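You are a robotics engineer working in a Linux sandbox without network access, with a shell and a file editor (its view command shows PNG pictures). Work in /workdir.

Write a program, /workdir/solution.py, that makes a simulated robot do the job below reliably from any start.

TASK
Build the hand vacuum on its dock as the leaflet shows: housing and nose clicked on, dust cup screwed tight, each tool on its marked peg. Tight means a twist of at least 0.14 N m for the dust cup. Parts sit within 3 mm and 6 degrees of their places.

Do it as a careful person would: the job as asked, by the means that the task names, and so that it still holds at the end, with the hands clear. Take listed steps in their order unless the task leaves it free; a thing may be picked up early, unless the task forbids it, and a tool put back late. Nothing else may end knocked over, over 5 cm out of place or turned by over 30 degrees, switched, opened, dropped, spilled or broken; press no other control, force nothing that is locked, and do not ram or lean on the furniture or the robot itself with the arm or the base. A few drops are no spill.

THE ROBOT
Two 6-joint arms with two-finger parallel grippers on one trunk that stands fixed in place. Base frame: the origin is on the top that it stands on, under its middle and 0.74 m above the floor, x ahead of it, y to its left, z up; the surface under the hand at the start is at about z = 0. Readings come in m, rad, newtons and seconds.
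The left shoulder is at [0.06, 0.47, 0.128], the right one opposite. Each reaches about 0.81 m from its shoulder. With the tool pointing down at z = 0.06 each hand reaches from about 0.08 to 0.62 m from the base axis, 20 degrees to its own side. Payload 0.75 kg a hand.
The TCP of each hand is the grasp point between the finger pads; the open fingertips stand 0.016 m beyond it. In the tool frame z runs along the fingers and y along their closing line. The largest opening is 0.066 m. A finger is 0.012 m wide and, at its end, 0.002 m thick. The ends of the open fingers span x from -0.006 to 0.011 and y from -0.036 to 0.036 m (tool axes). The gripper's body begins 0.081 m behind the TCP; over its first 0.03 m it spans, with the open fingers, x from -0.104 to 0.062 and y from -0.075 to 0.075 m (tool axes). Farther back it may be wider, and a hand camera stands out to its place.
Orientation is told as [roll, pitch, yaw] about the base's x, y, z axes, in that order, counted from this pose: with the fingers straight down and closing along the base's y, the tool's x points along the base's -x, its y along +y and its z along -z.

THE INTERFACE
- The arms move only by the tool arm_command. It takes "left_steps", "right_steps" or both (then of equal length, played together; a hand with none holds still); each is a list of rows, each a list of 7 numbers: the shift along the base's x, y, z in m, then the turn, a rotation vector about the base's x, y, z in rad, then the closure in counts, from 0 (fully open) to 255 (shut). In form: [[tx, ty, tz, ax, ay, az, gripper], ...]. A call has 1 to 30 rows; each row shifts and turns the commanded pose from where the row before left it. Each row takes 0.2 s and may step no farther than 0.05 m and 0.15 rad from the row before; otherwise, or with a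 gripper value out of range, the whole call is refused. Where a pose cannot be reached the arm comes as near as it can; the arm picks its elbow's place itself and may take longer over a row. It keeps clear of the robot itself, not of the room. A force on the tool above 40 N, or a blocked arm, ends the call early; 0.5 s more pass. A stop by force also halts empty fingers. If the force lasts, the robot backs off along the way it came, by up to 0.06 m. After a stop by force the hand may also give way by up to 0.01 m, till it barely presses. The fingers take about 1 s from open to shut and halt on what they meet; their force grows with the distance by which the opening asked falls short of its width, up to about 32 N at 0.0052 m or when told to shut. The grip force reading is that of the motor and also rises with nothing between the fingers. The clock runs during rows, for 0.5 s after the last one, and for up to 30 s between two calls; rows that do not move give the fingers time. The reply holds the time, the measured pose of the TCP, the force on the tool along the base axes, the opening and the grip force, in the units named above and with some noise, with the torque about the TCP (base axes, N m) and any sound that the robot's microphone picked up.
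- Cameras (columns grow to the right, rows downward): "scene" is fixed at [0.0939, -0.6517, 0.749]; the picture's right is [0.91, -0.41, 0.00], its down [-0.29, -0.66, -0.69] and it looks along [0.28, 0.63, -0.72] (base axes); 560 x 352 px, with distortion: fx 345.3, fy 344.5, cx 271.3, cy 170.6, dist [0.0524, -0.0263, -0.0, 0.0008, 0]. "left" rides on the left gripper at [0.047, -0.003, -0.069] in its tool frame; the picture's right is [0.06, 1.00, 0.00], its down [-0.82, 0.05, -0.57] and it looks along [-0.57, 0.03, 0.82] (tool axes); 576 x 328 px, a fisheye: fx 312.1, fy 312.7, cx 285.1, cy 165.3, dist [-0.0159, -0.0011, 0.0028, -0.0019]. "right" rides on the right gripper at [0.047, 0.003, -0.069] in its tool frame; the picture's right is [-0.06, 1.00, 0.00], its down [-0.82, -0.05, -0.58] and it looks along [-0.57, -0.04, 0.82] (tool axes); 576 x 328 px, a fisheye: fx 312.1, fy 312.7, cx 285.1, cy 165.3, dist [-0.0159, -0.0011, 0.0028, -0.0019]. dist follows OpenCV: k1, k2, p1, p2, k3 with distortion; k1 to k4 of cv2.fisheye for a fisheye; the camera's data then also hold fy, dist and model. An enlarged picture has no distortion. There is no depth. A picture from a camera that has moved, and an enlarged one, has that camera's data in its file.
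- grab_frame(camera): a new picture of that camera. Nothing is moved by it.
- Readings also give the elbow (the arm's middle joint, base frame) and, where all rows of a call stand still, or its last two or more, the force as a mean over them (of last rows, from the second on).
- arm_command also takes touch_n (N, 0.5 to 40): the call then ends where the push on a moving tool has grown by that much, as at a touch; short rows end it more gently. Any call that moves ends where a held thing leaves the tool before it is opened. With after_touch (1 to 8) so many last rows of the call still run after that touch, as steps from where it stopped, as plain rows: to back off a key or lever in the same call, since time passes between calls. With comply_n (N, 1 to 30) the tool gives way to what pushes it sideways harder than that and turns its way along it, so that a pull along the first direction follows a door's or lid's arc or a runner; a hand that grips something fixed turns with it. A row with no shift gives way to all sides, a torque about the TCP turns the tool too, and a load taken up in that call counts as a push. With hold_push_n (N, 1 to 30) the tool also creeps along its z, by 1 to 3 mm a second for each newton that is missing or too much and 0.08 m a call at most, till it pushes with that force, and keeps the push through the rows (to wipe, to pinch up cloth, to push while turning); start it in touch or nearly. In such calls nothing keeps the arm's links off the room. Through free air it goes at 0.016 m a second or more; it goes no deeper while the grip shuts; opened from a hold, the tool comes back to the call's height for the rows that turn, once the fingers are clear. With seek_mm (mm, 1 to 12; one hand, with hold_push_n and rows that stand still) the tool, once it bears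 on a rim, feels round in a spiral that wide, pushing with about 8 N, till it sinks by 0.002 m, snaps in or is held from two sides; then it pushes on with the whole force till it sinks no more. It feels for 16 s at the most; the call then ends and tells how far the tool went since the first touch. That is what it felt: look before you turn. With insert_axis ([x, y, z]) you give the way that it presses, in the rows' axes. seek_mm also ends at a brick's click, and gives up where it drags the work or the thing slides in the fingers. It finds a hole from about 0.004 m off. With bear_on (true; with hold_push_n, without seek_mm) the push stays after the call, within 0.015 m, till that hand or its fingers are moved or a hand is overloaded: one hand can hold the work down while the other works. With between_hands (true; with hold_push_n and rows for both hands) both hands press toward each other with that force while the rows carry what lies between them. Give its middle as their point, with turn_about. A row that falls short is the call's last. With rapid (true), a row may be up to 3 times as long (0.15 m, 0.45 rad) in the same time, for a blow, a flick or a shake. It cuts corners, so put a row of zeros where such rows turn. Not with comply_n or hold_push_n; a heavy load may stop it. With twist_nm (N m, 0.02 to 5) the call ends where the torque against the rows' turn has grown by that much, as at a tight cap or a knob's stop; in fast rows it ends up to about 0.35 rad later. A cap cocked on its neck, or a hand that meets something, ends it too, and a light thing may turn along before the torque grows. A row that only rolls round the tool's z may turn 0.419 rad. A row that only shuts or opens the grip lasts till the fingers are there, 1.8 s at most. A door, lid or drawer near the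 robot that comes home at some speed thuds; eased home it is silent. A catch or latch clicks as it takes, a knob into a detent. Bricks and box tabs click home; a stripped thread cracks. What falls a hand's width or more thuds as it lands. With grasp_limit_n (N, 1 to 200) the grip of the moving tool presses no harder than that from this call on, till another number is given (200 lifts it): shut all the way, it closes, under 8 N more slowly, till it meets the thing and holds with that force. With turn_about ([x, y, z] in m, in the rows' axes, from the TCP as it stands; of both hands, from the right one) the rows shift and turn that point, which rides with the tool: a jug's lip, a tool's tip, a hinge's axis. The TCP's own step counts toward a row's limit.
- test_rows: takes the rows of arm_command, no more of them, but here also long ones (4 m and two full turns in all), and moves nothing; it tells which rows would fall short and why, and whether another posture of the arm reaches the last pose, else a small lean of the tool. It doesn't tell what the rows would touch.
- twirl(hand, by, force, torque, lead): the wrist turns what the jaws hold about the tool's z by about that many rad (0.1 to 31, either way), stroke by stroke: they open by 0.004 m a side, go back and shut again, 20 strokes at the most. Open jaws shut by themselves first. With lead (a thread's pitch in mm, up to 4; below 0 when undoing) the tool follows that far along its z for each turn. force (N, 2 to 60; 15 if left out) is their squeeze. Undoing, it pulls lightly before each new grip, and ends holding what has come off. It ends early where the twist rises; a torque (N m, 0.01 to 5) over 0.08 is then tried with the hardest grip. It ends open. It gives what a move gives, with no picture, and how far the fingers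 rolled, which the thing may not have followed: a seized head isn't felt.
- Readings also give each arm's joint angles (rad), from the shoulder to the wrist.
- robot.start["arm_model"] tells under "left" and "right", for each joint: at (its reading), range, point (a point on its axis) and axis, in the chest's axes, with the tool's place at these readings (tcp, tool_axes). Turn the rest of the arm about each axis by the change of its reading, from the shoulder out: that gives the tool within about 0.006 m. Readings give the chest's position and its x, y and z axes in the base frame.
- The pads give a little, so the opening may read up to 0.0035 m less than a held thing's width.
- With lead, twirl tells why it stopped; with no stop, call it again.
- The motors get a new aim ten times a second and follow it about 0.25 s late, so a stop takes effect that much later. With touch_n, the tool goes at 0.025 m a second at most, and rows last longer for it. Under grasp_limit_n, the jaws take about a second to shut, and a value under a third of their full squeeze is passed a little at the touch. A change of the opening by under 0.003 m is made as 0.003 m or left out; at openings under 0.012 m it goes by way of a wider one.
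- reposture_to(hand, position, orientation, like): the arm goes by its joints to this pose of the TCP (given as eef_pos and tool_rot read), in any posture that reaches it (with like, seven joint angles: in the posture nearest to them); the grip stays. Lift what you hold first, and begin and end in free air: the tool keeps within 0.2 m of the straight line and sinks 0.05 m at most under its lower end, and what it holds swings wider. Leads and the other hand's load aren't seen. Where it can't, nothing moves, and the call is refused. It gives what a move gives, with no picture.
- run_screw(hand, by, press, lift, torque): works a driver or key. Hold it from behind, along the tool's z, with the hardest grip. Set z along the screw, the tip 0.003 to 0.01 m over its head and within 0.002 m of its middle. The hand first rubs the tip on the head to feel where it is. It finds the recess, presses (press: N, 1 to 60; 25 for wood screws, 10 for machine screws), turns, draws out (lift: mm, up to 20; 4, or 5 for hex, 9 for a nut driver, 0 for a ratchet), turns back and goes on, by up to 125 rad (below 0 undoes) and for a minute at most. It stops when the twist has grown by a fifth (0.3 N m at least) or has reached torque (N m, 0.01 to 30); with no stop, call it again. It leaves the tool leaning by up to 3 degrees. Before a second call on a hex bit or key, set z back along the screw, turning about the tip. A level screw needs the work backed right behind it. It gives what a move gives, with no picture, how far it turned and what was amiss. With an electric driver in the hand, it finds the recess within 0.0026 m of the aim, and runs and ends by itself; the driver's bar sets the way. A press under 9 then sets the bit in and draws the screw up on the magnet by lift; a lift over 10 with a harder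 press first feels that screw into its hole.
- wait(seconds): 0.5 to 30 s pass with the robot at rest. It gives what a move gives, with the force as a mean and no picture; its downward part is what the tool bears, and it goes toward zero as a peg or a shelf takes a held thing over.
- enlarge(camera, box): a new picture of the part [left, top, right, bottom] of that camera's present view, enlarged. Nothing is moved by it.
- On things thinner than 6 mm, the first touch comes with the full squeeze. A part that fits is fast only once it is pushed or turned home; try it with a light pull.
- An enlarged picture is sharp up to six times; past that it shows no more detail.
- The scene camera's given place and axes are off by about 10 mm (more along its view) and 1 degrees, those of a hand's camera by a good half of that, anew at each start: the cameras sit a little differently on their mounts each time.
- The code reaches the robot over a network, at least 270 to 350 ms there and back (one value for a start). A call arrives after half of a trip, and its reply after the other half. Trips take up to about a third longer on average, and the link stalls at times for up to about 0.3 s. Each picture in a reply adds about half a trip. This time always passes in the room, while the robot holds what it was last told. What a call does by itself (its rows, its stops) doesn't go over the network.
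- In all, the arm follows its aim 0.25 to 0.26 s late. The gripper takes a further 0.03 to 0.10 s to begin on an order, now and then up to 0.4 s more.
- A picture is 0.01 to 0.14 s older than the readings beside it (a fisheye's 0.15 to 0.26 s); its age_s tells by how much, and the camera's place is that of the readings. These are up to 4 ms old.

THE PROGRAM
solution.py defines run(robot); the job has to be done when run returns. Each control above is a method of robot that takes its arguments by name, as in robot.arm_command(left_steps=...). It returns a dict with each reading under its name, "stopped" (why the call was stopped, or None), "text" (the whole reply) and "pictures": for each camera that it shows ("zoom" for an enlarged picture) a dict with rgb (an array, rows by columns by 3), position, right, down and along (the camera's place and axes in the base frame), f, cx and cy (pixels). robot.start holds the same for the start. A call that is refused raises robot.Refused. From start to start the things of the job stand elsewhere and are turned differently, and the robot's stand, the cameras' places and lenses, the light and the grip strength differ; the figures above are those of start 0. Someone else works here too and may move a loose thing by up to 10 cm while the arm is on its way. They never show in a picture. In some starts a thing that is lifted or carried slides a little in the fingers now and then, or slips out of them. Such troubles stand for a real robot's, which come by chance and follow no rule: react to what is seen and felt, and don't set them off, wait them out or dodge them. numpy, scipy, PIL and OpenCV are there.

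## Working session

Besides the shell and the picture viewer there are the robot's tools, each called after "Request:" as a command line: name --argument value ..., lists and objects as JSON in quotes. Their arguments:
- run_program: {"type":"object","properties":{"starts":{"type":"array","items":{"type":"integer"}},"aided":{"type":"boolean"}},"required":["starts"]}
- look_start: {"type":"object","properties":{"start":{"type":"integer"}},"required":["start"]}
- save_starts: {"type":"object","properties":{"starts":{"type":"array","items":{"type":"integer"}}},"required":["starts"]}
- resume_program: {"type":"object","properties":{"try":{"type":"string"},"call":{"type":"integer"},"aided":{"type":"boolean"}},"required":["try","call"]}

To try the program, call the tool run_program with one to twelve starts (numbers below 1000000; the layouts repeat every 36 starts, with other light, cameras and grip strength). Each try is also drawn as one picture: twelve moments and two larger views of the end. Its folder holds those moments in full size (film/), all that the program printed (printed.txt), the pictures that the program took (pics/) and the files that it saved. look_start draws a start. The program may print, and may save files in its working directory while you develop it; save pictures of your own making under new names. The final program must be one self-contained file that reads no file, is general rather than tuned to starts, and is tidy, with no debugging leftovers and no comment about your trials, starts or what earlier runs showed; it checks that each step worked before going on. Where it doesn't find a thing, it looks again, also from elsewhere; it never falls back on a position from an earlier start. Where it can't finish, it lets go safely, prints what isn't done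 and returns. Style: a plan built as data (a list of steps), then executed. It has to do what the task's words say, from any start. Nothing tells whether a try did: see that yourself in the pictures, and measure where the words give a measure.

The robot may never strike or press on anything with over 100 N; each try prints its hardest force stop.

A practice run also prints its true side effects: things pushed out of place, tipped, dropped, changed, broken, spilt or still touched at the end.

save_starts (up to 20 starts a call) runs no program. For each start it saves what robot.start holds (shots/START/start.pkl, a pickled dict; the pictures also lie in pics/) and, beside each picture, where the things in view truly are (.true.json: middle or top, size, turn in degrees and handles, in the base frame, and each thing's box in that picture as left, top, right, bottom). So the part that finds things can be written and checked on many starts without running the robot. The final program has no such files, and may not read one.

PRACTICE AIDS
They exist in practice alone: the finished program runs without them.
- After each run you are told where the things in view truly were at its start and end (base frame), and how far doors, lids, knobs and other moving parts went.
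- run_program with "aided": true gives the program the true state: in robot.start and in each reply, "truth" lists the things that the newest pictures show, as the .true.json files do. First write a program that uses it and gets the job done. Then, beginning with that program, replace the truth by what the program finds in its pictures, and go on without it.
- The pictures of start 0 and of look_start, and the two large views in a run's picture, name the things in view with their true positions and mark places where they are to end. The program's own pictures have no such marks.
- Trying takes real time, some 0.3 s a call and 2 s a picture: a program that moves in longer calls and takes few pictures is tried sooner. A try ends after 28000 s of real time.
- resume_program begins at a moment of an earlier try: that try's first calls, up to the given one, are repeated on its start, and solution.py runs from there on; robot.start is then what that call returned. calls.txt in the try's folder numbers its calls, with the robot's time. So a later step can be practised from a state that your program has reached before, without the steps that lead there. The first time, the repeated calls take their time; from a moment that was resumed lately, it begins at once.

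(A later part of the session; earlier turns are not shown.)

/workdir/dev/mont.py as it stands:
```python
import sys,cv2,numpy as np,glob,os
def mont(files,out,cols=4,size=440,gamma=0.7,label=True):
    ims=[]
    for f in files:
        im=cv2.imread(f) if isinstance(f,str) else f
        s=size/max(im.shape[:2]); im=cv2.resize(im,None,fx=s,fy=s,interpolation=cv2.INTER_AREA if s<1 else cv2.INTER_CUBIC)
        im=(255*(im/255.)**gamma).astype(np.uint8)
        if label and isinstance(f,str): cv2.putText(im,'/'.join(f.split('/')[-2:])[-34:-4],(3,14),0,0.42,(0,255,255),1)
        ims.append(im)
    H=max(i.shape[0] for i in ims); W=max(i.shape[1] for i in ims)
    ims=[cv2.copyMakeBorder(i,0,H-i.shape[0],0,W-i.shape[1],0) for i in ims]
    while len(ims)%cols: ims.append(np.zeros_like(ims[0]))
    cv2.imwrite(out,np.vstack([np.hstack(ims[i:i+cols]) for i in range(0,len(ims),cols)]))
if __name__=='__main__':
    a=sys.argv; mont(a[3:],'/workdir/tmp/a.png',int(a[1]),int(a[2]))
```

View /workdir/tmp/a.png

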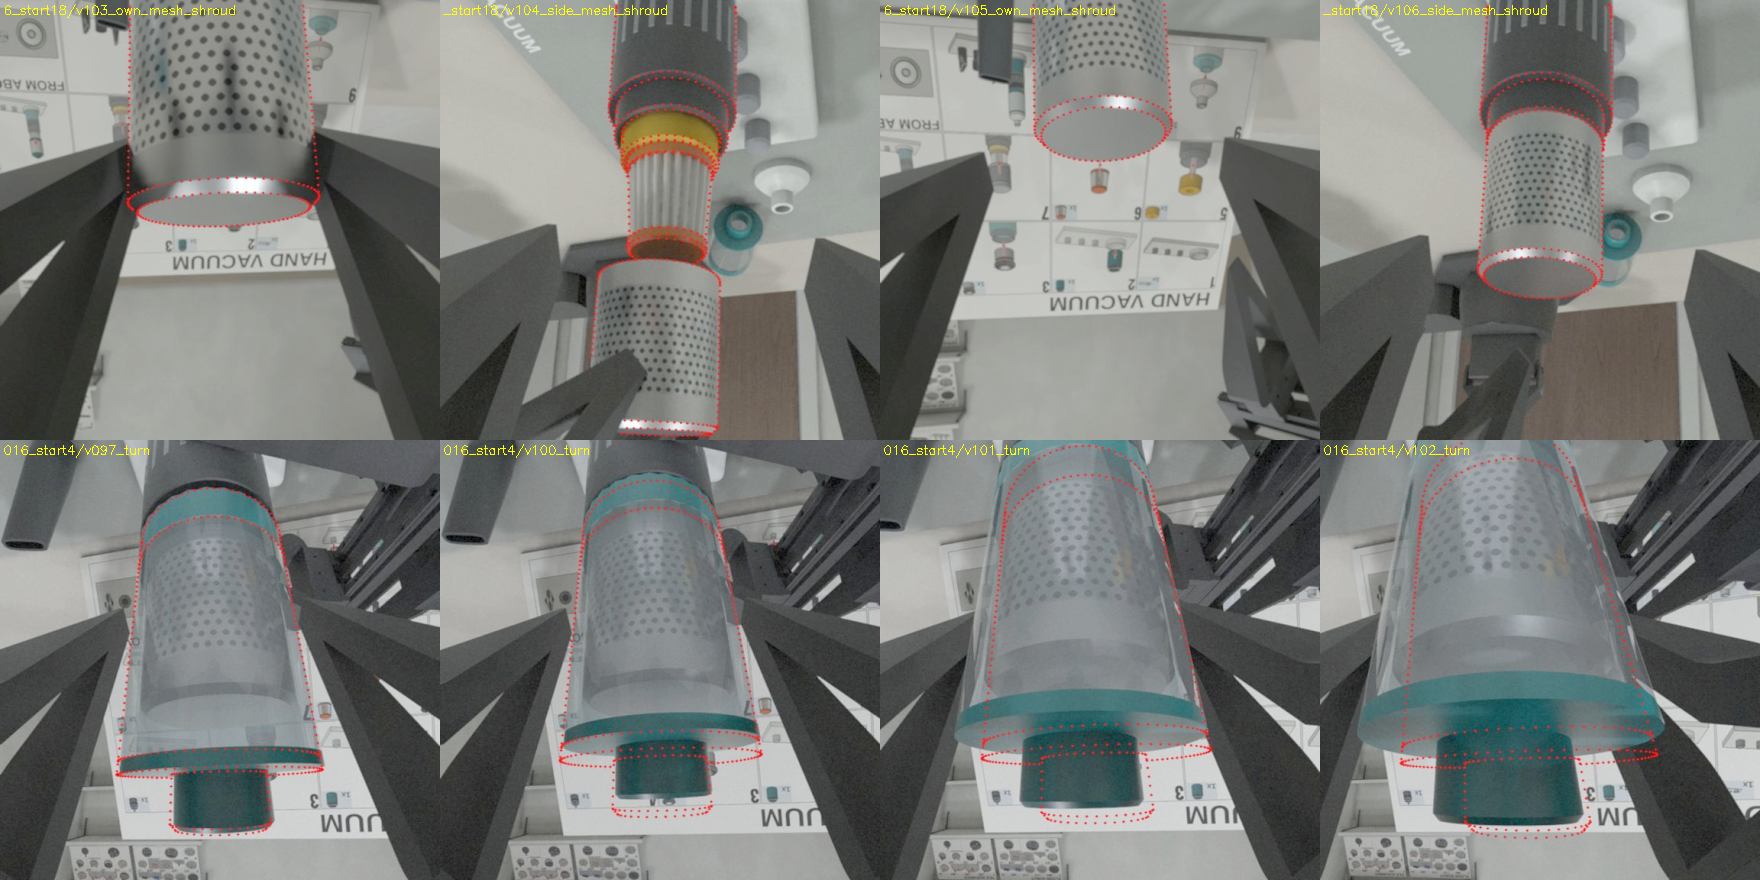

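```bash
cd /workdir && f(){ grep -v "follow\|kept\|checkpoint" runs/016_start$1/log.txt | awk "/$2/{p=1} p" | sed -E "s/truth \{'name': 'dust cup', //; s/'size'[^y]*//" | cut -c1-150 | head -$3; }; echo START21; f 21 "===== put the dust cup" 75; 
```

```text
START21
 297   653  112 ===== put the dust cup on the motor housing
 302   669  113 look dust cup [('dust', 58, 0.85, 90), ('dust', 58, 0.85, 90), ('dust', 56, 0.83, 89), ('dust', 31, 0.44, 84), ('dust', 26, 0.38, 88),
 302   669  113   fit [[0.5  0.42]] [ 0.2118 -0.3482  0.0375] 89.6
 302   669  114 plan 0.69 right tilt 45 direct
 305   677  114 reach dust cup right score 0.46 share 0.64 [-0.7 -1.  -0.8  0.1  0.   0.4]
 307   682  114      settle [-1.7 -0.8  1.9 -0.4 -0.7 -0.4]
 308   683  114      settle [-2.2 -1.6  0.7 -0.5  0.1 -0.7]
 309   685  114      settle [-2.8 -1.5  0.5 -0.4  0.3 -0.6]
 310   687  114   shut 0.0481 for 0.05 33.0
 312   689  115   in hand 0.48 moved [ 0.7  0.4 -0.4 -0.1 -0.4  0.1] width 0.0481
 312   689  115   over 0.16
 318   704  116   in hand 0.45 moved [ 0.  -0.  -0.  -0.1  0.   0.1] width 0.0481
 318   704  117   compare [[0.45, 0.45], [0.0, 0.33]] base moved [-3.2  0.1  1.4] lean 0.2
 318   704  117    error [ 5.8  0.6 74.8] lean 0.3 yaw -89.7
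 321   708  117   in hand 0.44 moved [ 0.   0.  -0.   0.  -0.1 -0. ] width 0.0481
 321   708  118   compare [[0.44, 0.48], [0.0, 0.35]] base moved [-0.2 -0.3  0.3] lean 0.2
 321   708  118    error [ 3.9  1.9 78.9] lean 0.5 yaw -89.8
 324   712  118   in hand 0.44 moved [ 0.  -0.  -0.   0.  -0.1 -0. ] width 0.0481
 324   712  119   compare [[0.44, 0.48], [0.0, 0.34]] base moved [-0.3 -0.1  0. ] lean 0.2
 324   712  119    error [ 3.6  0.3 77.4] lean 0.2 yaw -89.9
 325   716  119     sink 64.5 off [ 1.1  1.4 68.2 -0.2  0.   0.6] [ 0.15  0.98  1.09 -0.04  0.03  0.  ]
 326   718  119     sink 54.9 off [ 1.1  2.7 61.5  0.1 -0.3  1.1] [-0.32  0.08  1.72 -0.09  0.05 -0.02]
 327   720  119     sink 45.2 off [ 3.2  5.  60.4  1.3 -0.8  1. ] [-0.26  1.08  8.23 -0.24  0.07  0.02]
 328   722  119   short 60.4 
 331   724  120   in hand 0.45 moved [-0.1  0.  -0.1 -0.   2.6 -0. ] width 0.0481
 331   724  121   compare [[0.45, 0.47], [0.0, 0.33]] base moved [-1.3  0.5 -1.2] lean 0.4
 331   724  121    error [ 3.4 -1.5 76.3] lean 2.1 yaw -89.6
 332   729  121     sink 61.9 off [ 4.4  1.3 63.   0.1 -0.4  0.1] [ 1.37  2.58  1.19 -0.09  0.03  0.02]
 333   731  121     sink 52.7 off [ 2.4  1.8 57.9  0.3  0.1  0.4] [ 0.14  0.4   0.67 -0.11  0.01  0.  ]
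 334   733  121     sink 43.4 off [ 3.8  1.2 48.7  0.3 -0.5  0.3] [ 0.55  0.23  0.88 -0.03  0.04  0.  ]
 335   735  121     sink 34.1 off [ 3.   2.1 40.9  0.7 -0.6  1.2] [ 0.23 -0.19  0.96 -0.05  0.02  0.01]
 336   737  121     sink 24.8 off [ 4.3  1.1 30.9  1.1 -0.6  0.4] [ 0.11 -0.13  0.63 -0.05  0.05  0.02]
 337   739  121     sink 15.6 off [ 3.9  0.2 16.8  0.2 -0.4  0.3] [-0.15 -0.13  0.8  -0.06  0.05  0.02]
 338   741  121     sink 6.3 off [ 4.7  2.2 12.9  1.2 -0.8  0.2] [ 0.28 -0.24  4.2  -0.26  0.12  0.06]
 339   742  121   short 12.9 
 342   744  121   in hand 0.46 moved [ 0.1  0.   0.  -0.1  0.2  0.1] width 0.0481
 342   744  123   compare [[0.43, 0.43], [0.0, 0.39]] base moved [ 2.5 -1.7 -1. ] lean 0.7
 342   744  123    error [ 0.9  2.5 24.6] lean 0.4 yaw -89.8
 343   749  123     sink 14.4 off [ 2.6  2.6 19.7 -0.  -1.2  0.7] [-0.35 -0.24  0.75 -0.07  0.03  0.02]
 344   751  123     sink 5.7 off [ 1.4  4.  13.1  1.2 -0.5  0.4] [-0.5  -0.45  4.3  -0.25  0.12  0.03]
 345   752  123   short 13.1 
 348   754  123   in hand 0.43 moved [ 0.  -0.  -0.1 -0.   0.4  0. ] width 0.0481
 348   754  124   compare [[0.42, 0.45], [0.02, 0.38]] base moved [ 0.2 -1.1 -0. ] lean 1.0
 348   754  124    error [ 1.6  2.4 25.1] lean 0.4 yaw -89.7
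 349   759  124     sink 14.4 off [ 0.6  2.6 19.3  0.1 -0.7  0.9] [-0.21 -0.14  2.08 -0.1   0.09  0.03]
 350   761  124     sink 5.7 off [ 0.8  3.4 13.7  0.9 -0.9  1. ] [-0.37 -0.4   2.01 -0.17  0.09  0.01]
 351   763  124     sink -3.0 off [ 1.   6.8 12.4  2.  -0.8  0.8] [-2.01 -2.08  8.74 -0.17  0.16  0.  ]
 352   765  124   short 12.4 
 355   767  125   in hand 0.42 moved [-0.2 -0.  -0.3 -0.2  4.   0.2] width 0.0481
 355   767  126   compare [[0.41, 0.45], [0.05, 0.41]] base moved [-1.5 -1.3 -1.1] lean 0.7
 355   767  126    error [ 1.7  1.7 23.5] lean 4.1 yaw -89.3
 358   771  126   in hand 0.42 moved [ 0.   0.  -0.  -0.1 -0.1  0.1] width 0.0481
 358   771  127   compare [[0.41, 0.46], [0.0, 0.4]] base moved [-1.   0.4  0.4] lean 0.6
 358   771  127    error [ 1.9  2.2 21.9] lean 0.5 yaw -88.8
 359   776  127     sink 13.9 off [ 1.9  2.1 18.6  0.2 -0.3  0.6] [ 0.2   0.16  0.57 -0.06  0.04  0.  ]
 360   778  127     sink 5.5 off [ 0.8  3.5 13.4  1.1 -0.8  1.2] [-0.53  0.5   1.99 -0.14  0.1   0.02]
 361   780  127     sink -3.0 off [ 1.5  6.7 11.8  2.  -0.8  1.1] [-1.32 -2.26  8.64 -0.14  0.14  0.03]
 362   781  127   short 11.8 
 365   784  127   in hand 0.39 moved [-0.1 -0.  -0.2 -0.1  2.7  0.1] width 0.0481
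 365   784  128   compare [[0.39, 0.46], [0.0, 0.39]] base moved [-1.9  0.9 -0.4] lean 0.5
 365   784  128    error [ 2.4  0.1 22.9] lean 2.6 yaw -89.3
 366   789  128     sink 13.3 off [ 1.6  3.  15.9  0.2 -0.5  1.4] [ 0.33  2.58  1.22 -0.06  0.07  0.02]
 367   791  128     sink 5.2 off [ 1.8  4.4 14.1  1.2 -0.9  0.4] [-0.32  0.1   5.21 -0.22  0.2  -0.01]
 368   792  128   short 14.1 
 370   794  129 ##### TROUBLE the dust cup does not go into its place
 370   794  129    at [('carry_out', 1995), ('put', 2111), ('put_on', 2135)]
 373   800  129   in hand 0.39 moved [-0.  -0.  -0.1 -0.1  0.5  0.1] width 0.0481
 373   800  129   over 1.62
 377   811  130   in hand 0.43 moved [ 0.1  0.  -0.  -0.   0.1  0. ] width 0.0481
 378   813  130     sink 4.5 off [ 2.8  2.1  6.8  0.4 -0.7  1.1] [ 0.7   0.46  0.16 -0.02  0.04  0.07]
 379   815  130     sink -6.0 off [ 4.1  2.4  1.2  1.  -0.7  0.5] [ 0.39  0.66  1.04 -0.03  0.03 -0.02]
 386   830  131 dock again [[0.53 0.56]] [-0.1 -0.4  1.2  0.1  0.3 -0.1]
 391   843  133   compare [[0.15, 0.06], [0.11, 0.47]] base moved [3.1 0.  2.4] lean 0.5
 391   843  133   compare [[0.15, 0.08], [0.11, 0.48]] base moved [ 2.5 -0.2  2.2] lean 0.7
 391   843  134   compare [[0.15, 0.08], [0.12, 0.48]] base moved [ 2.1 -0.   2.4] lean 1.0
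```

```bash
cd /workdir && for s in 10 13 18 21; do echo START $s; grep -v "follow\|kept\|checkpoint\|truth\|   at \[" runs/016_start$s/log.txt | grep -B4 "TROUBLE" | cut -c1-170 | head -24; done
```

```text
START 10
  92   202   61   shut 0.0395 for 0.041 26.0
  94   205   62   in hand 0.48 moved [-0.4 -0.9 -3.1  0.6  0.1 -0.3] width 0.0395
  94   205   62   over 0.05
  95   207   62   !! arm_command stopped in row 6 (left hand): the held thing left the tool; the commanded pose is now the measured one {'stopped in row 6 (left hand)': '
  95   207   62 ##### TROUBLE the left arm was stopped: stopped in row 6 (left hand): the held thing left the tool; the commanded pose is now the measured one
--
 209   428   79   in hand 0.35 moved [ 1.2  0.1 -2.8 -0.5  1.9  0.7] width 0.0364
 209   428   80   compare [[0.35, 0.16], [0.18, 0.44]] base moved [-1.7 -1.8  1.3] lean 0.7
 209   428   80   compare [[0.34, 0.18], [0.26, 0.45]] base moved [-2.5 -0.1  1.9] lean 1.0
 209   428   81   compare [[0.34, 0.17], [0.28, 0.45]] base moved [-2.9 -0.4  1.9] lean 1.3
 209   428   81 ##### TROUBLE the foam filter or its place is not where it should be seen
--
 242   506   85   shut 0.033 for 0.037 1.6
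 244   508   85   in hand 0.57 moved [-0.1 -0.7  0.5  0.6 -0.1  0.8] width 0.033
 244   508   85   over 0.24
 245   511   85   !! arm_command stopped in row 5 (left hand): the held thing left the tool; the commanded pose is now the measured one {'stopped in row 5 (left hand)': '
 245   511   85 ##### TROUBLE the left arm was stopped: stopped in row 5 (left hand): the held thing left the tool; the commanded pose is now the measured one
--
 328   682  102 look mesh shroud [('mesh', 26, 0.67, 0), ('mesh', 26, 0.66, 0), ('mesh', 8, 0.18, 180), ('mesh', -1, -0.04, 90), ('mesh', -1, -0.04, 90), ('mesh', -2, -0.
 328   682  102   fit [[0.5  0.44]] [ 0.2321 -0.1929  0.0387] 0.4
 328   682  102 plan 0.34 left tilt 60 direct
 332   693  103 reach mesh shroud left score 0 share 0.53 [0. 0. 0. 0. 0. 0.]
 332   693  103 ##### TROUBLE the mesh shroud is no longer where it was
--
START 13
 246   505   95   !! arm_command None {'right hand out of reach, approached as far as the arm can': "row 2 (row 2: the arm would meet the robot's body; short by 0.004 m a
 246   505   95      settle [  8.3  -3.4 -13.4   0.5  -0.2   0.1]
 247   507   95      settle [  8.8  -4.1 -15.1   0.6  -0.1   0.2]
 248   509   95      settle [  9.4  -4.9 -15.4   0.6   0.1  -0.1]
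 248   509   95 ##### TROUBLE something holds the right arm back
--
 349   742  105     turn 5 off [  0.4  -2.3  -0.8  -0.6  -0.5 -52.6] [ 2.5  -8.42  5.99  0.09 -0.04  0.37] [-0.82  7.43 -0.05 -0.17  0.05 -0.21] 
 350   747  105   !! arm_command None {'heard': 'pop'}
 350   747  105     turn 5 off [ -19.9  -15.1    1.    -1.4   -0.7 -107.9] [-5.33 -5.5   6.47  0.3  -0.14 -0.02] [ 1.92  8.04 -0.51 -0.52  0.46  0.04] pop
 351   749  105   !! arm_command stopped in row 3 (left hand): the held thing left the tool; the commanded pose is now the measured one {'stopped in row 3 (left hand)': '
 351   749  105 ##### TROUBLE the left arm was stopped: stopped in row 3 (left hand): the held thing left the tool; the commanded pose is now the measured one
--
 385   819  110      settle [-0.6 -0.9  2.  -0.5  0.  -0.1]
 386   820  110   shut 0.0487 for 0.05 18.5
 387   825  110     turn 0 off [  0.4  -0.5   0.7  -0.1  -0.3 -59.8] [ 2.2  -4.16  6.35  0.29 -0.05  0.16] [-0.83  2.52  2.19 -0.26  0.12 -0.19] pop
 388   828  110   !! arm_command stopped in row 10 (left hand): the held thing left the tool; the commanded pose is now the measured one {'stopped in row 10 (left hand)':
 388   828  110 ##### TROUBLE the left arm was stopped: stopped in row 10 (left hand): the held thing left the tool; the commanded pose is now the measured one
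--
 433   922  113   shut 0.049 for 0.05 19.1
 434   925  113     turn 2 off [ -6.3  -6.    1.4  -0.3   0.6 -29.9] [-3.01 -2.04  4.15 -0.09 -0.07  0.59] [ 6.07  7.12  2.39 -0.13 -0.05 -0.56] pop
 435   928  113     turn 2 off [ -9.4  -7.2   1.7  -0.7   0.7 -60.4] [-5.04 -1.23  4.98 -0.18  0.09  0.44] [ 5.49  7.92  0.26  0.02 -0.04 -0.5 ] pop
 440   938  113   shut 0.0 for 0.05 9.6
 440   938  113 ##### TROUBLE the fingers missed the dust cup
--
START 18
  84   185   74 look fan motor [('fan ', 27, 0.7, 3), ('fan ', 26, 0.71, 1), ('fan ', 26, 0.69, 1), ('fan ', 10, 0.34, 40), ('fan ', 6, 0.17, 171), ('fan ', 5, 0.17, 48)]
  84   185   74   fit [[0.54 0.49]] [0.1778 0.0875 0.0302] 0.3
  84   185   75 plan 0.01 left tilt 30 direct
  87   192   75 reach fan motor left score 0 share -0.48 [0. 0. 0. 0. 0. 0.]
  87   192   75 ##### TROUBLE the fan motor is no longer where it was
--
 198   420   98     sink 7.8 off [ 1.3 -1.2 12.1 -0.6 -0.2 -0.4] [ 0.44 -2.78  3.83  0.03  0.01  0.  ]
 199   422   98     sink 0.0 off [ 0.5 -1.2  2.5 -0.5  0.1 -0.6] [ 0.71 -1.11  1.02  0.04  0.02  0.03]
 200   423   98   short 2.5 
 203   425   99   in hand 0.19 moved [-3.4 -4.  -4.8 -2.1  4.   0.4] width 0.0366
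 203   425   99 ##### TROUBLE the foam filter is not in the fingers as it was taken
--
 309   646  116     sink -3.0 off [ 0.7  1.8  2.4  0.3 -1.   0.8] [ 0.24  2.28  4.31 -0.02  0.09 -0.02]
 310   648  116   short 2.4 
 314   651  117   compare [[0.49, 0.5], [0.0, 0.37]] base moved [-0.2  1.2 -0.3] lean 0.6
 314   651  117    error [0.5 2.  2.7] lean 0.1 yaw 60.9
 314   651  117 ##### TROUBLE the mesh shroud does not sit in its place
--
 409   837  160   spot [ 0.44 -0.33] []
 409   837  160   spot [ 0.235 -0.305] []
 409   837  160   spot [ 0.18 -0.41] [('foam', -5, -0.21, 96)]
 409   837  160 search foam filter 0.9 []
 409   837  160 ##### TROUBLE the foam filter is nowhere to be seen
--
START 21
 124   288   86      settle [ 1.5 -1.1  2.3 -0.6 -0.2 -0.1]
 125   290   86      settle [-0.5 -0.1 -1.  -0.3  0.4  0.4]
 126   292   86   shut 0.0489 for 0.05 33.2
 127   294   86   !! arm_command stopped in row 7 (left hand): the held thing left the tool; the commanded pose is now the measured one {'stopped in row 7 (left hand)': '
 127   294   86 ##### TROUBLE the left arm was stopped: stopped in row 7 (left hand): the held thing left the tool; the commanded pose is now the measured one
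--
 222   499   99      settle [ 2.  -1.2  0.6 -0.3 -0.7  0.1]
 223   501   99      settle [ 0.   0.4  0.3  0.2 -0.1  0.4]
 224   502   99   shut 0.0283 for 0.029 33.3
 225   504   99   !! arm_command stopped in row 7 (left hand): the held thing left the tool; the commanded pose is now the measured one {'stopped in row 7 (left hand)': '
 225   504   99 ##### TROUBLE the left arm was stopped: stopped in row 7 (left hand): the held thing left the tool; the commanded pose is now the measured one
--
 365   784  128    error [ 2.4  0.1 22.9] lean 2.6 yaw -89.3
 366   789  128     sink 13.3 off [ 1.6  3.  15.9  0.2 -0.5  1.4] [ 0.33  2.58  1.22 -0.06  0.07  0.02]
 367   791  128     sink 5.2 off [ 1.8  4.4 14.1  1.2 -0.9  0.4] [-0.32  0.1   5.21 -0.22  0.2  -0.01]
 368   792  128   short 14.1 
 370   794  129 ##### TROUBLE the dust cup does not go into its place
--
 456   982  169 search foam filter 1.25 []
 462  1003  169   !! reset left False [ 0.5691 -1.1322  2.2388  0.0389  1.8643 -0.2019] [ 0.1172 -0.0134  0.0023 -0.0231 -0.0032  0.1055]
 464  1006  169   !! reset left False [ 0.5691 -1.1322  2.2388  0.0389  1.8643 -0.2019] [-0.0508  0.0016  0.0003  0.0109  0.0048 -0.0445]
 466  1008  169   !! reset left False [ 0.5691 -1.1322  2.2388  0.0389  1.8643 -0.2019] [-0.0278 -0.0084  0.0003  0.0079  0.0048 -0.0235]
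 467  1010  169 ##### TROUBLE the left arm does not get where it is sent
--
```

```bash
cd /workdir && grep -n "kept" runs/016_start10/log.txt | grep "foam\|mesh" | awk '{print $2,$NF}' | tr '\n' ' '; echo; grep "kept" runs/016_start18/log.txt | grep "foam" | awk '{print $1,$NF}' | tr '\n' ' '; echo; grep -v "follow\|kept\|checkpoint" runs/016_start10/log.txt | awk '/===== put the foam/{p=1} p' | cut -c1-150 | head -14;  grep -v "follow\|kept\|checkpoint" runs/016_start18/log.txt | awk '/===== put the foam/{p=1} p' | cut -c1-150 | head -22; grep "out of reach" runs/016*/log.txt | cut -c1-420
```

```text
184 v060_look_foam_filter 184 v061_look_foam_filter 187 v062_take_foam_filter 193 v063_hand_foam_filter 198 v064_hand_foam_filter 198 v065_own_foam_filter 198 v066_side_foam_filter 206 v067_hand_foam_filter 206 v068_own_foam_filter 206 v069_side_foam_filter 209 v070_hand_foam_filter 209 v071_own_foam_filter 209 v072_side_foam_filter 212 v073_hand_foam_filter 216 v074_hand_foam_filter 235 v079_look_foam_filter 235 v080_look_foam_filter 239 v081_take_foam_filter 244 v082_hand_foam_filter 261 v087_look_foam_filter 261 v088_look_foam_filter 270 v091_look_foam_filter 270 v092_look_foam_filter 274 v093_take_foam_filter 280 v094_hand_foam_filter 285 v095_hand_foam_filter 285 v096_own_foam_filter 285 v097_side_foam_filter 294 v098_own_foam_filter 294 v099_side_foam_filter 328 v109_look_mesh_shroud 328 v110_look_mesh_shroud 332 v111_take_mesh_shroud 
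182 v066_look_foam_filter 182 v067_look_foam_filter 185 v068_take_foam_filter 190 v069_hand_foam_filter 195 v070_hand_foam_filter 195 v071_own_foam_filter 195 v072_side_foam_filter 203 v073_hand_foam_filter 206 v074_hand_foam_filter 210 v075_hand_foam_filter 229 v080_look_foam_filter 229 v081_look_foam_filter 233 v082_take_foam_filter 239 v083_hand_foam_filter 244 v084_hand_foam_filter 244 v085_own_foam_filter 244 v086_side_foam_filter 253 v087_own_foam_filter 253 v088_side_foam_filter 331 v113_own_foam_filter 331 v114_side_foam_filter 335 v115_own_foam_filter 335 v116_side_foam_filter 343 v119_own_foam_filter 343 v120_side_foam_filter 347 v121_own_foam_filter 347 v122_side_foam_filter 351 v123_look_foam_filter 351 v124_look_foam_filter 
 179   373   74 ===== put the foam filter on the motor housing
 184   383   75 look foam filter [('foam', 36, 0.98, 180), ('foam', 36, 0.98, 179), ('foam', 36, 1.0, 0), ('foam', 16, 0.52, 90), ('foam', 16, 0.52, 9
 184   383   75   fit [[0.53 0.56]] [ 0.4423 -0.1568  0.0224] 179.9
 184   383   75 plan 0.87 right tilt 45 direct
 187   391   76 reach foam filter right score 0.67 share 0.98 [-0.8  0.  -0.5  0.  -0.2 -0. ]
 189   396   76      settle [-1.6  0.4 -0.9  0.1  0.1  0.1]
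 190   397   76      settle [ 0.2 -0.4 -1.1 -0.1 -0.1 -0.5]
 191   399   76   shut 0.0342 for 0.037 1.9
 193   401   76   in hand 0.53 moved [-0.   0.1  1.5  0.3 -0.2  0.3] width 0.0333
 193   401   76   over 0.25
 198   411   77   in hand 0.58 moved [ 0.2 -0.  -0.1  0.3 -0.1  0.3] width 0.0333
 198   411   77   compare [[0.57, 0.53], [0.48, 0.44]] base moved [ 1.  -0.4 -0. ] lean 0.3
 198   411   78    error [-1.4  1.1 44.4] lean 0.5 yaw 0.5
 199   415   78     sink 23.5 off [-0.3  1.1 23.6 -0.1 -0.7  0.4] [ 1.12  1.86  0.7  -0.05  0.03  0.  ]
 178   381   96 ===== put the foam filter on the motor housing
 182   388   96 look foam filter [('foam', 34, 0.94, 0), ('foam', 33, 0.91, 180), ('foam', 33, 0.9, 178), ('foam', 16, 0.47, 90), ('foam', 15, 0.46, 9
 182   388   96   fit [[0.66 0.61]] [0.4269 0.0648 0.0236] 0.2
 182   388   97 plan 0.59 left tilt 15 direct
 185   393   97 reach foam filter left score 0.56 share 0.88 [-0.6  0.5 -0.7 -0.1 -0.  -0. ]
 187   398   97      settle [-0.6  0.4 -0.2 -0.  -0.1  0.1]
 188   400   97   shut 0.0347 for 0.037 7.1
 190   402   97   in hand 0.52 moved [-1.2 -0.1  0.9  0.1  0.2 -0.3] width 0.03
 190   402   97   over 0.21
 195   413   98   in hand 0.49 moved [ 0.3 -0.  -0.3 -0.   0.2 -0.5] width 0.03
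 195   413   98   compare [[0.48, 0.28], [0.37, 0.5]] base moved [-1.4 -1.1 -2.3] lean 0.3
 195   413   98    error [ 0.9  1.5 44.4] lean 0.6 yaw 20.4
 196   416   98     sink 23.5 off [ 0.3 -0.1 18.8  0.2  0.4 -0.1] [ 1.61 -3.03  1.19 -0.05 -0.02  0.04]
 197   418   98     sink 15.7 off [ 0.7 -1.  18.8 -0.5  0.1 -0.2] [ 1.17 -2.84  4.32  0.06  0.04 -0.01]
 198   420   98     sink 7.8 off [ 1.3 -1.2 12.1 -0.6 -0.2 -0.4] [ 0.44 -2.78  3.83  0.03  0.01  0.  ]
 199   422   98     sink 0.0 off [ 0.5 -1.2  2.5 -0.5  0.1 -0.6] [ 0.71 -1.11  1.02  0.04  0.02  0.03]
 200   423   98   short 2.5 
 203   425   99   in hand 0.19 moved [-3.4 -4.  -4.8 -2.1  4.   0.4] width 0.0366
 203   425   99 ##### TROUBLE the foam filter is not in the fingers as it was taken
 203   425   99    at [('carry_out', 1995), ('put', 2111), ('put_on', 2125), ('line_up', 2143), ('look_in_hand', 1776)]
 206   431  100   in hand 0.24 moved [  6.7  -0.5 -16.8  -1.3   9.   -0.7] width 0.0366
 206   431  100   over 1.84
runs/016_start13/log.txt: 246   505   95   !! arm_command None {'right hand out of reach, approached as far as the arm can': "row 2 (row 2: the arm would meet the robot's body; short by 0.004 m and 0.0 rad)"}
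```

```bash
cd /workdir && python3 dev/mont.py 4 440 runs/016_start10/v06[5-9]*.jpg runs/016_start10/v07[12]*.jpg runs/016_start10/v111*.jpg runs/016_start18/v07[1-4]*.jpg; grep -v "follow\|kept\|checkpoint" runs/016_start10/log.txt | awk '/ 199   415/{p=1} p' | cut -c1-150 | head -16;
```

```text
 199   415   78     sink 23.5 off [-0.3  1.1 23.6 -0.1 -0.7  0.4] [ 1.12  1.86  0.7  -0.05  0.03  0.  ]
 200   416   78     sink 15.7 off [-0.1  0.6 15.8 -0.2 -1.   0.5] [ 1.57  2.03  0.91 -0.07  0.03 -0.01]
 201   418   78     sink 7.8 off [ 0.6  1.3 11.3  0.2 -1.2  0.4] [ 1.23  1.34  0.75 -0.09  0.02 -0.02]
 202   420   78     sink 0.0 off [ 0.3  1.1  2.8  0.4 -1.2  0.3] [ 0.96  0.87  0.54  0.03 -0.06  0.  ]
 203   422   78   short 2.8 
 206   423   78   in hand 0.36 moved [ 1.9  0.4 -4.1 -0.6  7.6  0.4] width 0.0364
 206   423   78   compare [[0.36, 0.28], [0.25, 0.44]] base moved [-1.3 -2.5  0.8] lean 0.6
 206   423   78    error [-1.6 -1.6 29.7] lean 7.2 yaw 0.3
 209   428   79   in hand 0.35 moved [ 1.2  0.1 -2.8 -0.5  1.9  0.7] width 0.0364
 209   428   80   compare [[0.35, 0.16], [0.18, 0.44]] base moved [-1.7 -1.8  1.3] lean 0.7
 209   428   80   compare [[0.34, 0.18], [0.26, 0.45]] base moved [-2.5 -0.1  1.9] lean 1.0
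 209   428   81   compare [[0.34, 0.17], [0.28, 0.45]] base moved [-2.9 -0.4  1.9] lean 1.3
 209   428   81 ##### TROUBLE the foam filter or its place is not where it should be seen
 209   428   81    at [('carry_out', 1995), ('put', 2111), ('put_on', 2125), ('line_up', 2143), ('measure', 2034), ('compare', 1794)]
 212   436   81   in hand 0.37 moved [-0.   0.  -0.   0.2  0.1  0. ] width 0.0364
 212   436   81   over 2.18
```

View /workdir/tmp/a.png

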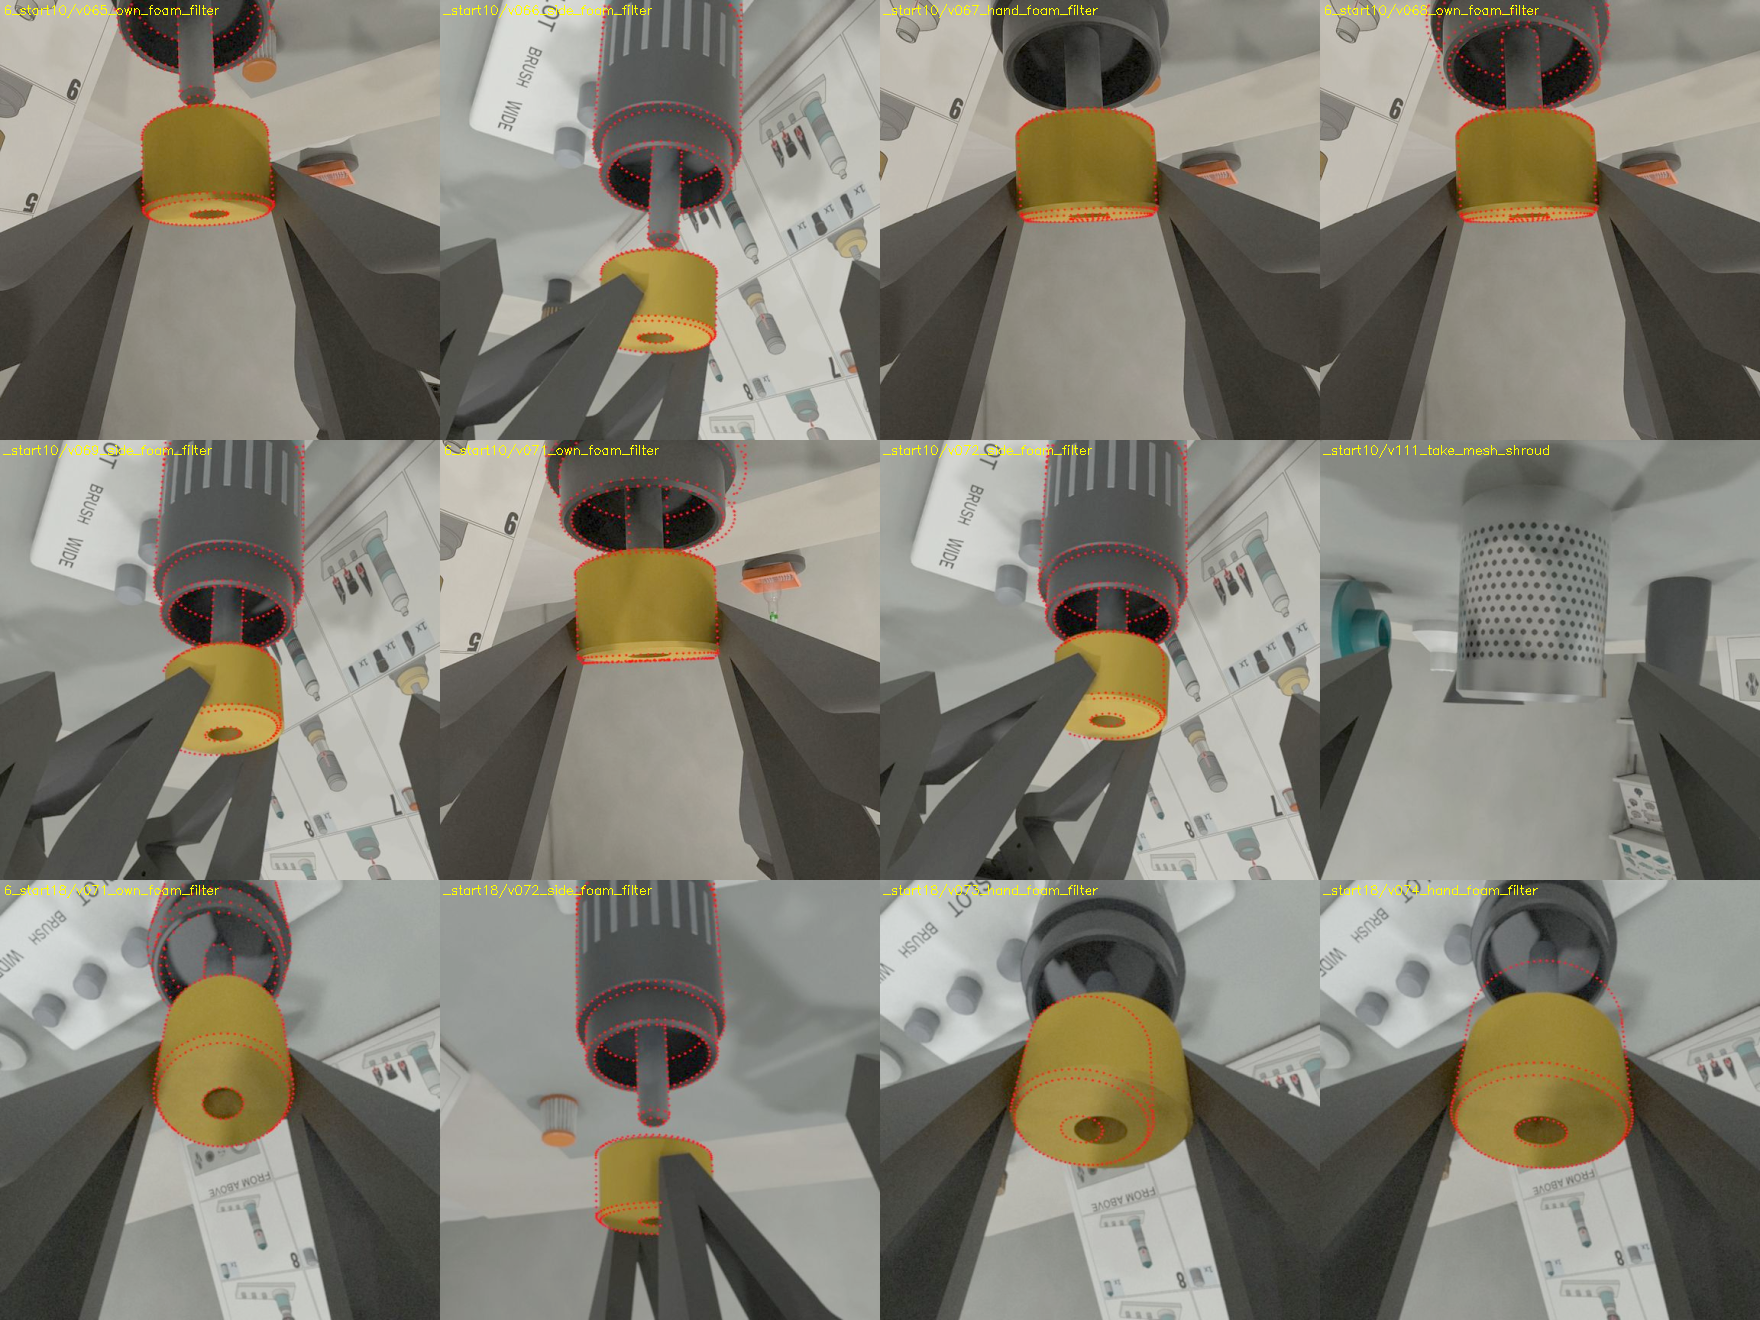

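```bash
cd /workdir && cat src/c_vision.py; cat dev/data.py
```

```text
# ---------------------------------------------------------------- pictures

WELL_MET, MET = 0.36, 0.24  # share of a thing's edges that a picture shows: beyond doubt, and enough


class View:
    """An enlarged picture of a hand camera, with the pose that it was taken from."""

    def __init__(self, picture, arm):
        self.rgb, self.focal = picture['rgb'], picture['f']
        self.centre = np.array([picture['cx'], picture['cy']])
        self.size = np.array(self.rgb.shape[1::-1])
        self.arm, self.readings, self.pose = arm, arm.readings, arm.pose @ arm.mount
        self.blockers = [hand.outline() for hand in arm.cell.arms]
        self.fields = {}

    def recalibrate(self):
        """Takes over what has been learnt about the arm since the picture was taken."""
        tool = forward(self.arm.side, self.readings + self.arm.offsets)
        self.pose, self.blockers[self.arm.cell.arms.index(self.arm)].pose = tool @ self.arm.mount, tool

    @property
    def eye(self):
        return self.pose[:3, 3]

    @property
    def lens(self):
        return np.c_[np.diag([self.focal] * 3)[:, :2], np.r_[self.centre, 1]] @ self.pose[:3, :3].T

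    def project(self, points):
        v = local(self.pose, points)
        return self.centre + self.focal * v[..., :2] / np.maximum(v[..., 2:], MM)

    def on_level(self, pixels, z):
        rays = np.c_[(pixels - self.centre) / self.focal, np.ones(len(pixels))] @ self.pose[:3, :3].T
        return self.eye + rays * (z - self.eye[2]) / np.minimum(rays[:, 2:], -1e-3)

    def shows(self, points, others=()):
        pixels = self.project(points)
        seen = ((pixels > 3) & (pixels < self.size - 4)).all(1)
        seen[seen] = ~hidden(points[seen], self.eye, (*self.blockers, *others))
        return seen

    @cached_property
    def raw(self):
        """Edge directions as doubled-angle vectors, as long as the edges are strong."""
        image = cv2.GaussianBlur(np.log(self.rgb.astype(np.float32) + 25), (0, 0), 1.0)
        gx, gy = (cv2.Sobel(image, -1, *order, scale=1 / 8) for order in ((1, 0), (0, 1)))
        total = np.ones((1, 3), np.float32)
        return cv2.GaussianBlur(np.dstack([cv2.transform(gx * gx - gy * gy, total),
                                           cv2.transform(2 * gx * gy, total)]), (0, 0), 0.7)

    @cached_property
    def grain(self):
        return float(2.5 * np.sqrt(np.median(norm(self.raw[::4, ::4]))) + 0.004)

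    def field(self, blur):
        """The edge directions, all of about one length, and blurred."""
        raw = self.raw
        field = raw / (np.hypot(raw[..., 0], raw[..., 1]) + self.grain ** 2)[..., None]
        return cv2.GaussianBlur(field, (0, 0), blur) * (1 + blur / 3) if blur else field

    def lines(self, blur, masked=False):
        """The field, packed. If masked, without the hands and with their mask for a third layer."""
        if (blur, masked) not in self.fields:
            field = self.field(blur)
            if masked:
                field = np.dstack([field, np.ones_like(self.unhidden)]) * self.unhidden[..., None]
            self.fields[blur, masked] = packed(field)
        return self.fields[blur, masked]

    def open_ground(self, things):
        """A mask of the pixels that show neither a hand nor one of the things."""
        columns, rows = self.size // 6
        pixels = (grid(range(rows), range(columns))[:, ::-1] + 0.5) * self.size / (columns, rows)
        seen = self.shows(self.on_level(np.clip(pixels, 4, self.size - 5), -6 * MM), things)
        mask = cv2.erode(seen.reshape(rows, columns).astype(np.float32), np.ones((3, 3)))
        return cv2.resize(mask, tuple(self.size))

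    @cached_property
    def unhidden(self):
        return self.open_ground(())

    @cached_property
    def tones(self):
        """What each pixel says for (1) or against (-1) each paint, at half size and packed."""
        image = cv2.GaussianBlur(np.log(self.rgb.astype(np.float32) + 8), (0, 0), 1.0)[::2, ::2]
        board = grid(np.arange(0.2, 0.48, 0.015), np.arange(-0.36, 0.37, 0.015), [BOARD_TOP])
        board, mask = self.project(board[self.shows(board)]) / 2, self.unhidden[::2, ::2]
        grey = sample(image, board) if len(board) > 25 else image[mask > 0.5] - 0.18
        red, green, blue = np.moveaxis(image - np.median(grey, 0), -1, 0)
        edges = self.field(0)[::2, ::2]
        rough = cv2.GaussianBlur(norm(edges), (0, 0), 2) - norm(cv2.GaussianBlur(edges, (0, 0), 2))
        rough *= np.clip(self.eye[2] / self.focal / (0.35 * MM), 1, 2.3)
        traits = (red + green + blue) / 3, red - green, green - blue, rough
        tones = np.array([np.min([np.clip(np.minimum(trait - low, high - trait) / soft, -1, 1)
                                  for trait, (low, high), soft in zip(traits, ranges, SOFTNESS)], 0)
                          for ranges in PAINTS.values()]) * mask
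        tones[0] = np.minimum(tones[0], 0.15)
        return packed(tones)

    def trace(self, thing, others=(), spacing=5):
        """The thing's visible edges: points, pixels, normals in the picture, and weights."""
        pixel = norm(thing.centre - self.eye) / self.focal
        points, tangents = thing.shape.edges(local(thing.pose, self.eye), spacing * pixel)
        points, tangents = carry(thing.pose, points), tangents @ thing.pose[:3, :3].T
        seen = self.shows(points, [other for other in others if other.name != thing.name])
        points, tangents = points[seen], tangents[seen]
        pixels = self.project(points)
        runs = (self.project(points + 0.1 * pixel * tangents) - pixels) * 10
        return points, pixels, unit(runs[:, ::-1] * (-1, 1)), np.minimum(norm(runs), 1)

    def match(self, pixels, normals, reach):
        """Offset and strength of the best edge across each pixel."""
        offsets = np.arange(-reach - 1, reach + 1.01, 0.5)
        raw = sample(self.raw, pixels[:, None] + offsets[:, None] * normals[:, None])
        across = np.sqrt(np.maximum((raw * doubled(normals)[:, None]).sum(2), 0))
        across = cv2.GaussianBlur(across, (5, 1), 1.0)
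        aligned = np.minimum(across / (np.sqrt(norm(raw)) + 1e-9), 1) ** 6
        before, here, after = across[:, :-2], across[:, 1:-1], across[:, 2:]
        strength = ((here > before) & (here >= after)) * aligned[:, 1:-1] / (
            1 + (self.grain / (here + 1e-9)) ** 2)
        best = np.arange(len(pixels)), np.argmax(
            strength * np.exp(-0.5 * (offsets[1:-1] / (0.6 * reach)) ** 2), 1)
        bend = np.minimum(before[best] - 2 * here[best] + after[best], -1e-9)
        fine = np.clip(0.25 * (before[best] - after[best]) / bend, -0.25, 0.25)
        return offsets[1:-1][best[1]] + fine, strength[best]

    def gradient(self, points, normals):
        """How far each point's pixel goes along its normal for a shift of the point."""
        v = local(self.pose, points)
        return (self.focal / v[:, 2:] * np.c_[normals, -(normals * v[:, :2]).sum(1) / v[:, 2]]
                @ self.pose[:3, :3].T)


def hidden(points, eye, things):
    behind, rays = np.zeros(len(points), bool), unit(points - eye)
    for thing in things:
        offset = thing.centre - eye
        test = ~behind & (norm(offset - rays * (rays @ offset)[:, None]) < thing.shape.radius)
        if test.any():
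            behind[test] = thing.shape.hides(local(thing.pose, points[test]), local(thing.pose, eye))
    return behind


def packed(image):
    return np.clip(60 * image + 128.5, 0, 255).astype(np.uint8)


def unpacked(image, x=None, y=None):
    """The values of a packed image, or those at some pixels. They are 0 outside it."""
    if x is not None:
        image = cv2.remap(image, x, y, cv2.INTER_LINEAR, borderValue=(128, 128, 128))
    return (image - np.float32(128)) / 60


def sample(image, pixels):
    flat = pixels.reshape(-1, pixels.shape[-2], 2).astype(np.float32)
    return cv2.remap(image, flat, None, cv2.INTER_LINEAR).reshape(*pixels.shape[:-1], -1)


def doubled(normals):
    x, y = normals[..., 0], normals[..., 1]
    return np.stack([x * x - y * y, 2 * x * y], -1).astype(np.float32)


def spread(across, up, tilt, spin):
    """How unsure a pose is, in millimetres and degrees."""
    return np.array([across * MM, across * MM, up * MM, tilt * DEG, tilt * DEG, spin * DEG]) + 1e-7


def agreement(view, thing, steps, others):
    """How well the picture's edges meet the thing's after each of these small steps."""
    points, _, normals, weights = view.trace(thing, others, spacing=10)
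    if len(points) < 8:
        return np.zeros(len(steps))
    centre, lens = thing.centre, view.lens
    width = view.focal / norm(centre - view.eye) * steps[:, :2].std(0).max()
    blur = next((b for b in (8, 4, 2, 1) if b <= width / 3), 0)
    maps = np.dstack([lens @ turn(steps[:, 3:]), (centre - view.eye + steps[:, :3]) @ lens.T])
    arms = np.c_[points - centre, np.ones(len(points))].T.astype(np.float32)
    x, y, z = (maps[:, k].astype(np.float32) @ arms for k in range(3))
    found, wanted = unpacked(view.lines(blur), x / z, y / z), doubled(normals)
    agree = np.maximum(found[..., 0] * wanted[:, 0] + found[..., 1] * wanted[:, 1], 0)
    return (agree * np.sqrt(agree)) @ weights.astype(np.float32)


def search(views, thing, unsure, others=()):
    """Moves the thing to where its edges meet the pictures' best, by sampling ever closer."""
    root = np.diag(unsure)
    for turn_number in range(4):
        steps = RANDOM.standard_normal((1200, 6)) @ root.T
        steps[0] = 0
        scores = sum(agreement(view, thing, steps, others) for view in views)
        if not scores.any():
            return
        best = steps[np.argsort(-scores)[:25]]
        thing.pose = nudged(thing.pose, best[:3 if turn_number else 1].mean(0), thing.centre)
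        root = np.linalg.cholesky(0.5 * np.cov(best.T) + 0.12 * root @ root.T)


def fit(views, things, unsure, others=(), reaches=(6, 4, 3, 2, 1.5), priors=None):
    """Moves the things, and all views but the first, till the edges meet.

    Returns how well each thing's edges are met (0 to 1) in each view.
    """
    sigma = np.concatenate(list(unsure) + [spread(0, 0, 0, 0)]
                           + [spread(1.5, 1.5, 0.3, 0.3)] * (len(views) - 1))
    priors = [*(priors or [thing.pose for thing in things]), *(view.pose for view in views)]
    scores = np.zeros((len(things), len(views)))
    for reach in reaches:
        pivots = [thing.centre for thing in things] + [view.eye for view in views]
        blocks = {}
        for (k, thing), (i, view) in itertools.product(enumerate(things), enumerate(views)):
            points, pixels, normals, weights = view.trace(thing, [*things, *others])
            if len(points) >= 8:
                slope, rows = view.gradient(points, normals), np.zeros((len(points), len(sigma)))
                for index, way in ((k, 1), (len(things) + i, -1)):
                    rows[:, 6 * index:6 * index + 6] = way * np.c_[
                        slope, np.cross(points - pivots[index], slope)]
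                blocks[k, i] = (rows, *view.match(pixels, normals, reach), weights)
        if not blocks:
            break
        rows, offsets, strengths, weights = map(np.concatenate, zip(*blocks.values()))
        pull = np.concatenate([gap(prior, item.pose, local(item.pose, pivot)) for prior, item, pivot
                               in zip(priors, [*things, *views], pivots)])
        step = np.zeros(len(sigma))
        for _ in range(3):
            trust = 0.5 * weights * strengths / (1 + ((offsets - rows @ step) / (0.4 * reach)) ** 2)
            step = np.linalg.solve(rows.T @ (trust[:, None] * rows) + np.diag(sigma ** -2),
                                   rows.T @ (trust * offsets) + pull / sigma ** 2)
        for item, own, pivot in zip([*things, *views], step.reshape(-1, 6), pivots):
            item.pose = nudged(item.pose, own, pivot)
        for key, (rows, offsets, strengths, weights) in blocks.items():
            met = strengths * np.exp(-0.5 * ((offsets - rows @ step) / 0.9) ** 2)
            scores[key] = met @ weights / (weights.sum() + 5)
    return scores


def locate(view, thing, unsure, others=(), scales=(1, 1, 2, 2, 3.5, 3.5)):
    """Finds a thing near where it is thought to be; returns how well its edges are met.

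    As long as they are met badly, it searches again, wider by the given scales.
    """
    prior, best = thing.pose, 0
    for attempt, scale in enumerate(scales):
        trial = thing.at(prior)
        search([view], trial, scale * unsure, others)
        score = fit([view], [trial], [scale * unsure], others, priors=[prior])[0, 0]
        if score > best + 0.015 * scale:
            thing.pose, best = trial.pose, score
        if attempt and best > WELL_MET:
            break
    return best
from core import *
import pickle,glob
from mont import mont
from hooks import overlay
dev.echo=True
def load_view(f,cal=None):
    d=pickle.load(open(f,'rb')); v=View.__new__(View); v.rgb=cv2.imdecode(d['png'],1); v.focal=d['f']; v.centre=d['c']; v.size=np.array(v.rgb.shape[1::-1]); v.fields={}; v.pose=d['pose']; v.d=d; v.name=f
    v.blockers=[Thing(n,Group([(fingers(w),pose()),(PALM,pose())]),T) for n,T,w in d['hands']]
    if cal:
        k=d['arm']=='right'; T=forward(1-2*k,d['readings']+cal['offsets'][k]); v.pose=T@cal['mounts'][k]; v.blockers[k].pose=T
    return v
def load_run(r,kind='raw',calibrated=True):
    cal=pickle.load(open(r+'/cal.pkl','rb')); return [load_view(f,cal if calibrated else None) for f in sorted(glob.glob(r+f'/v*_{kind}*.pkl'))],cal
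RUNS=sorted(glob.glob('/workdir/runs/010_*'),key=lambda s:int(s.split('start')[1]))
```

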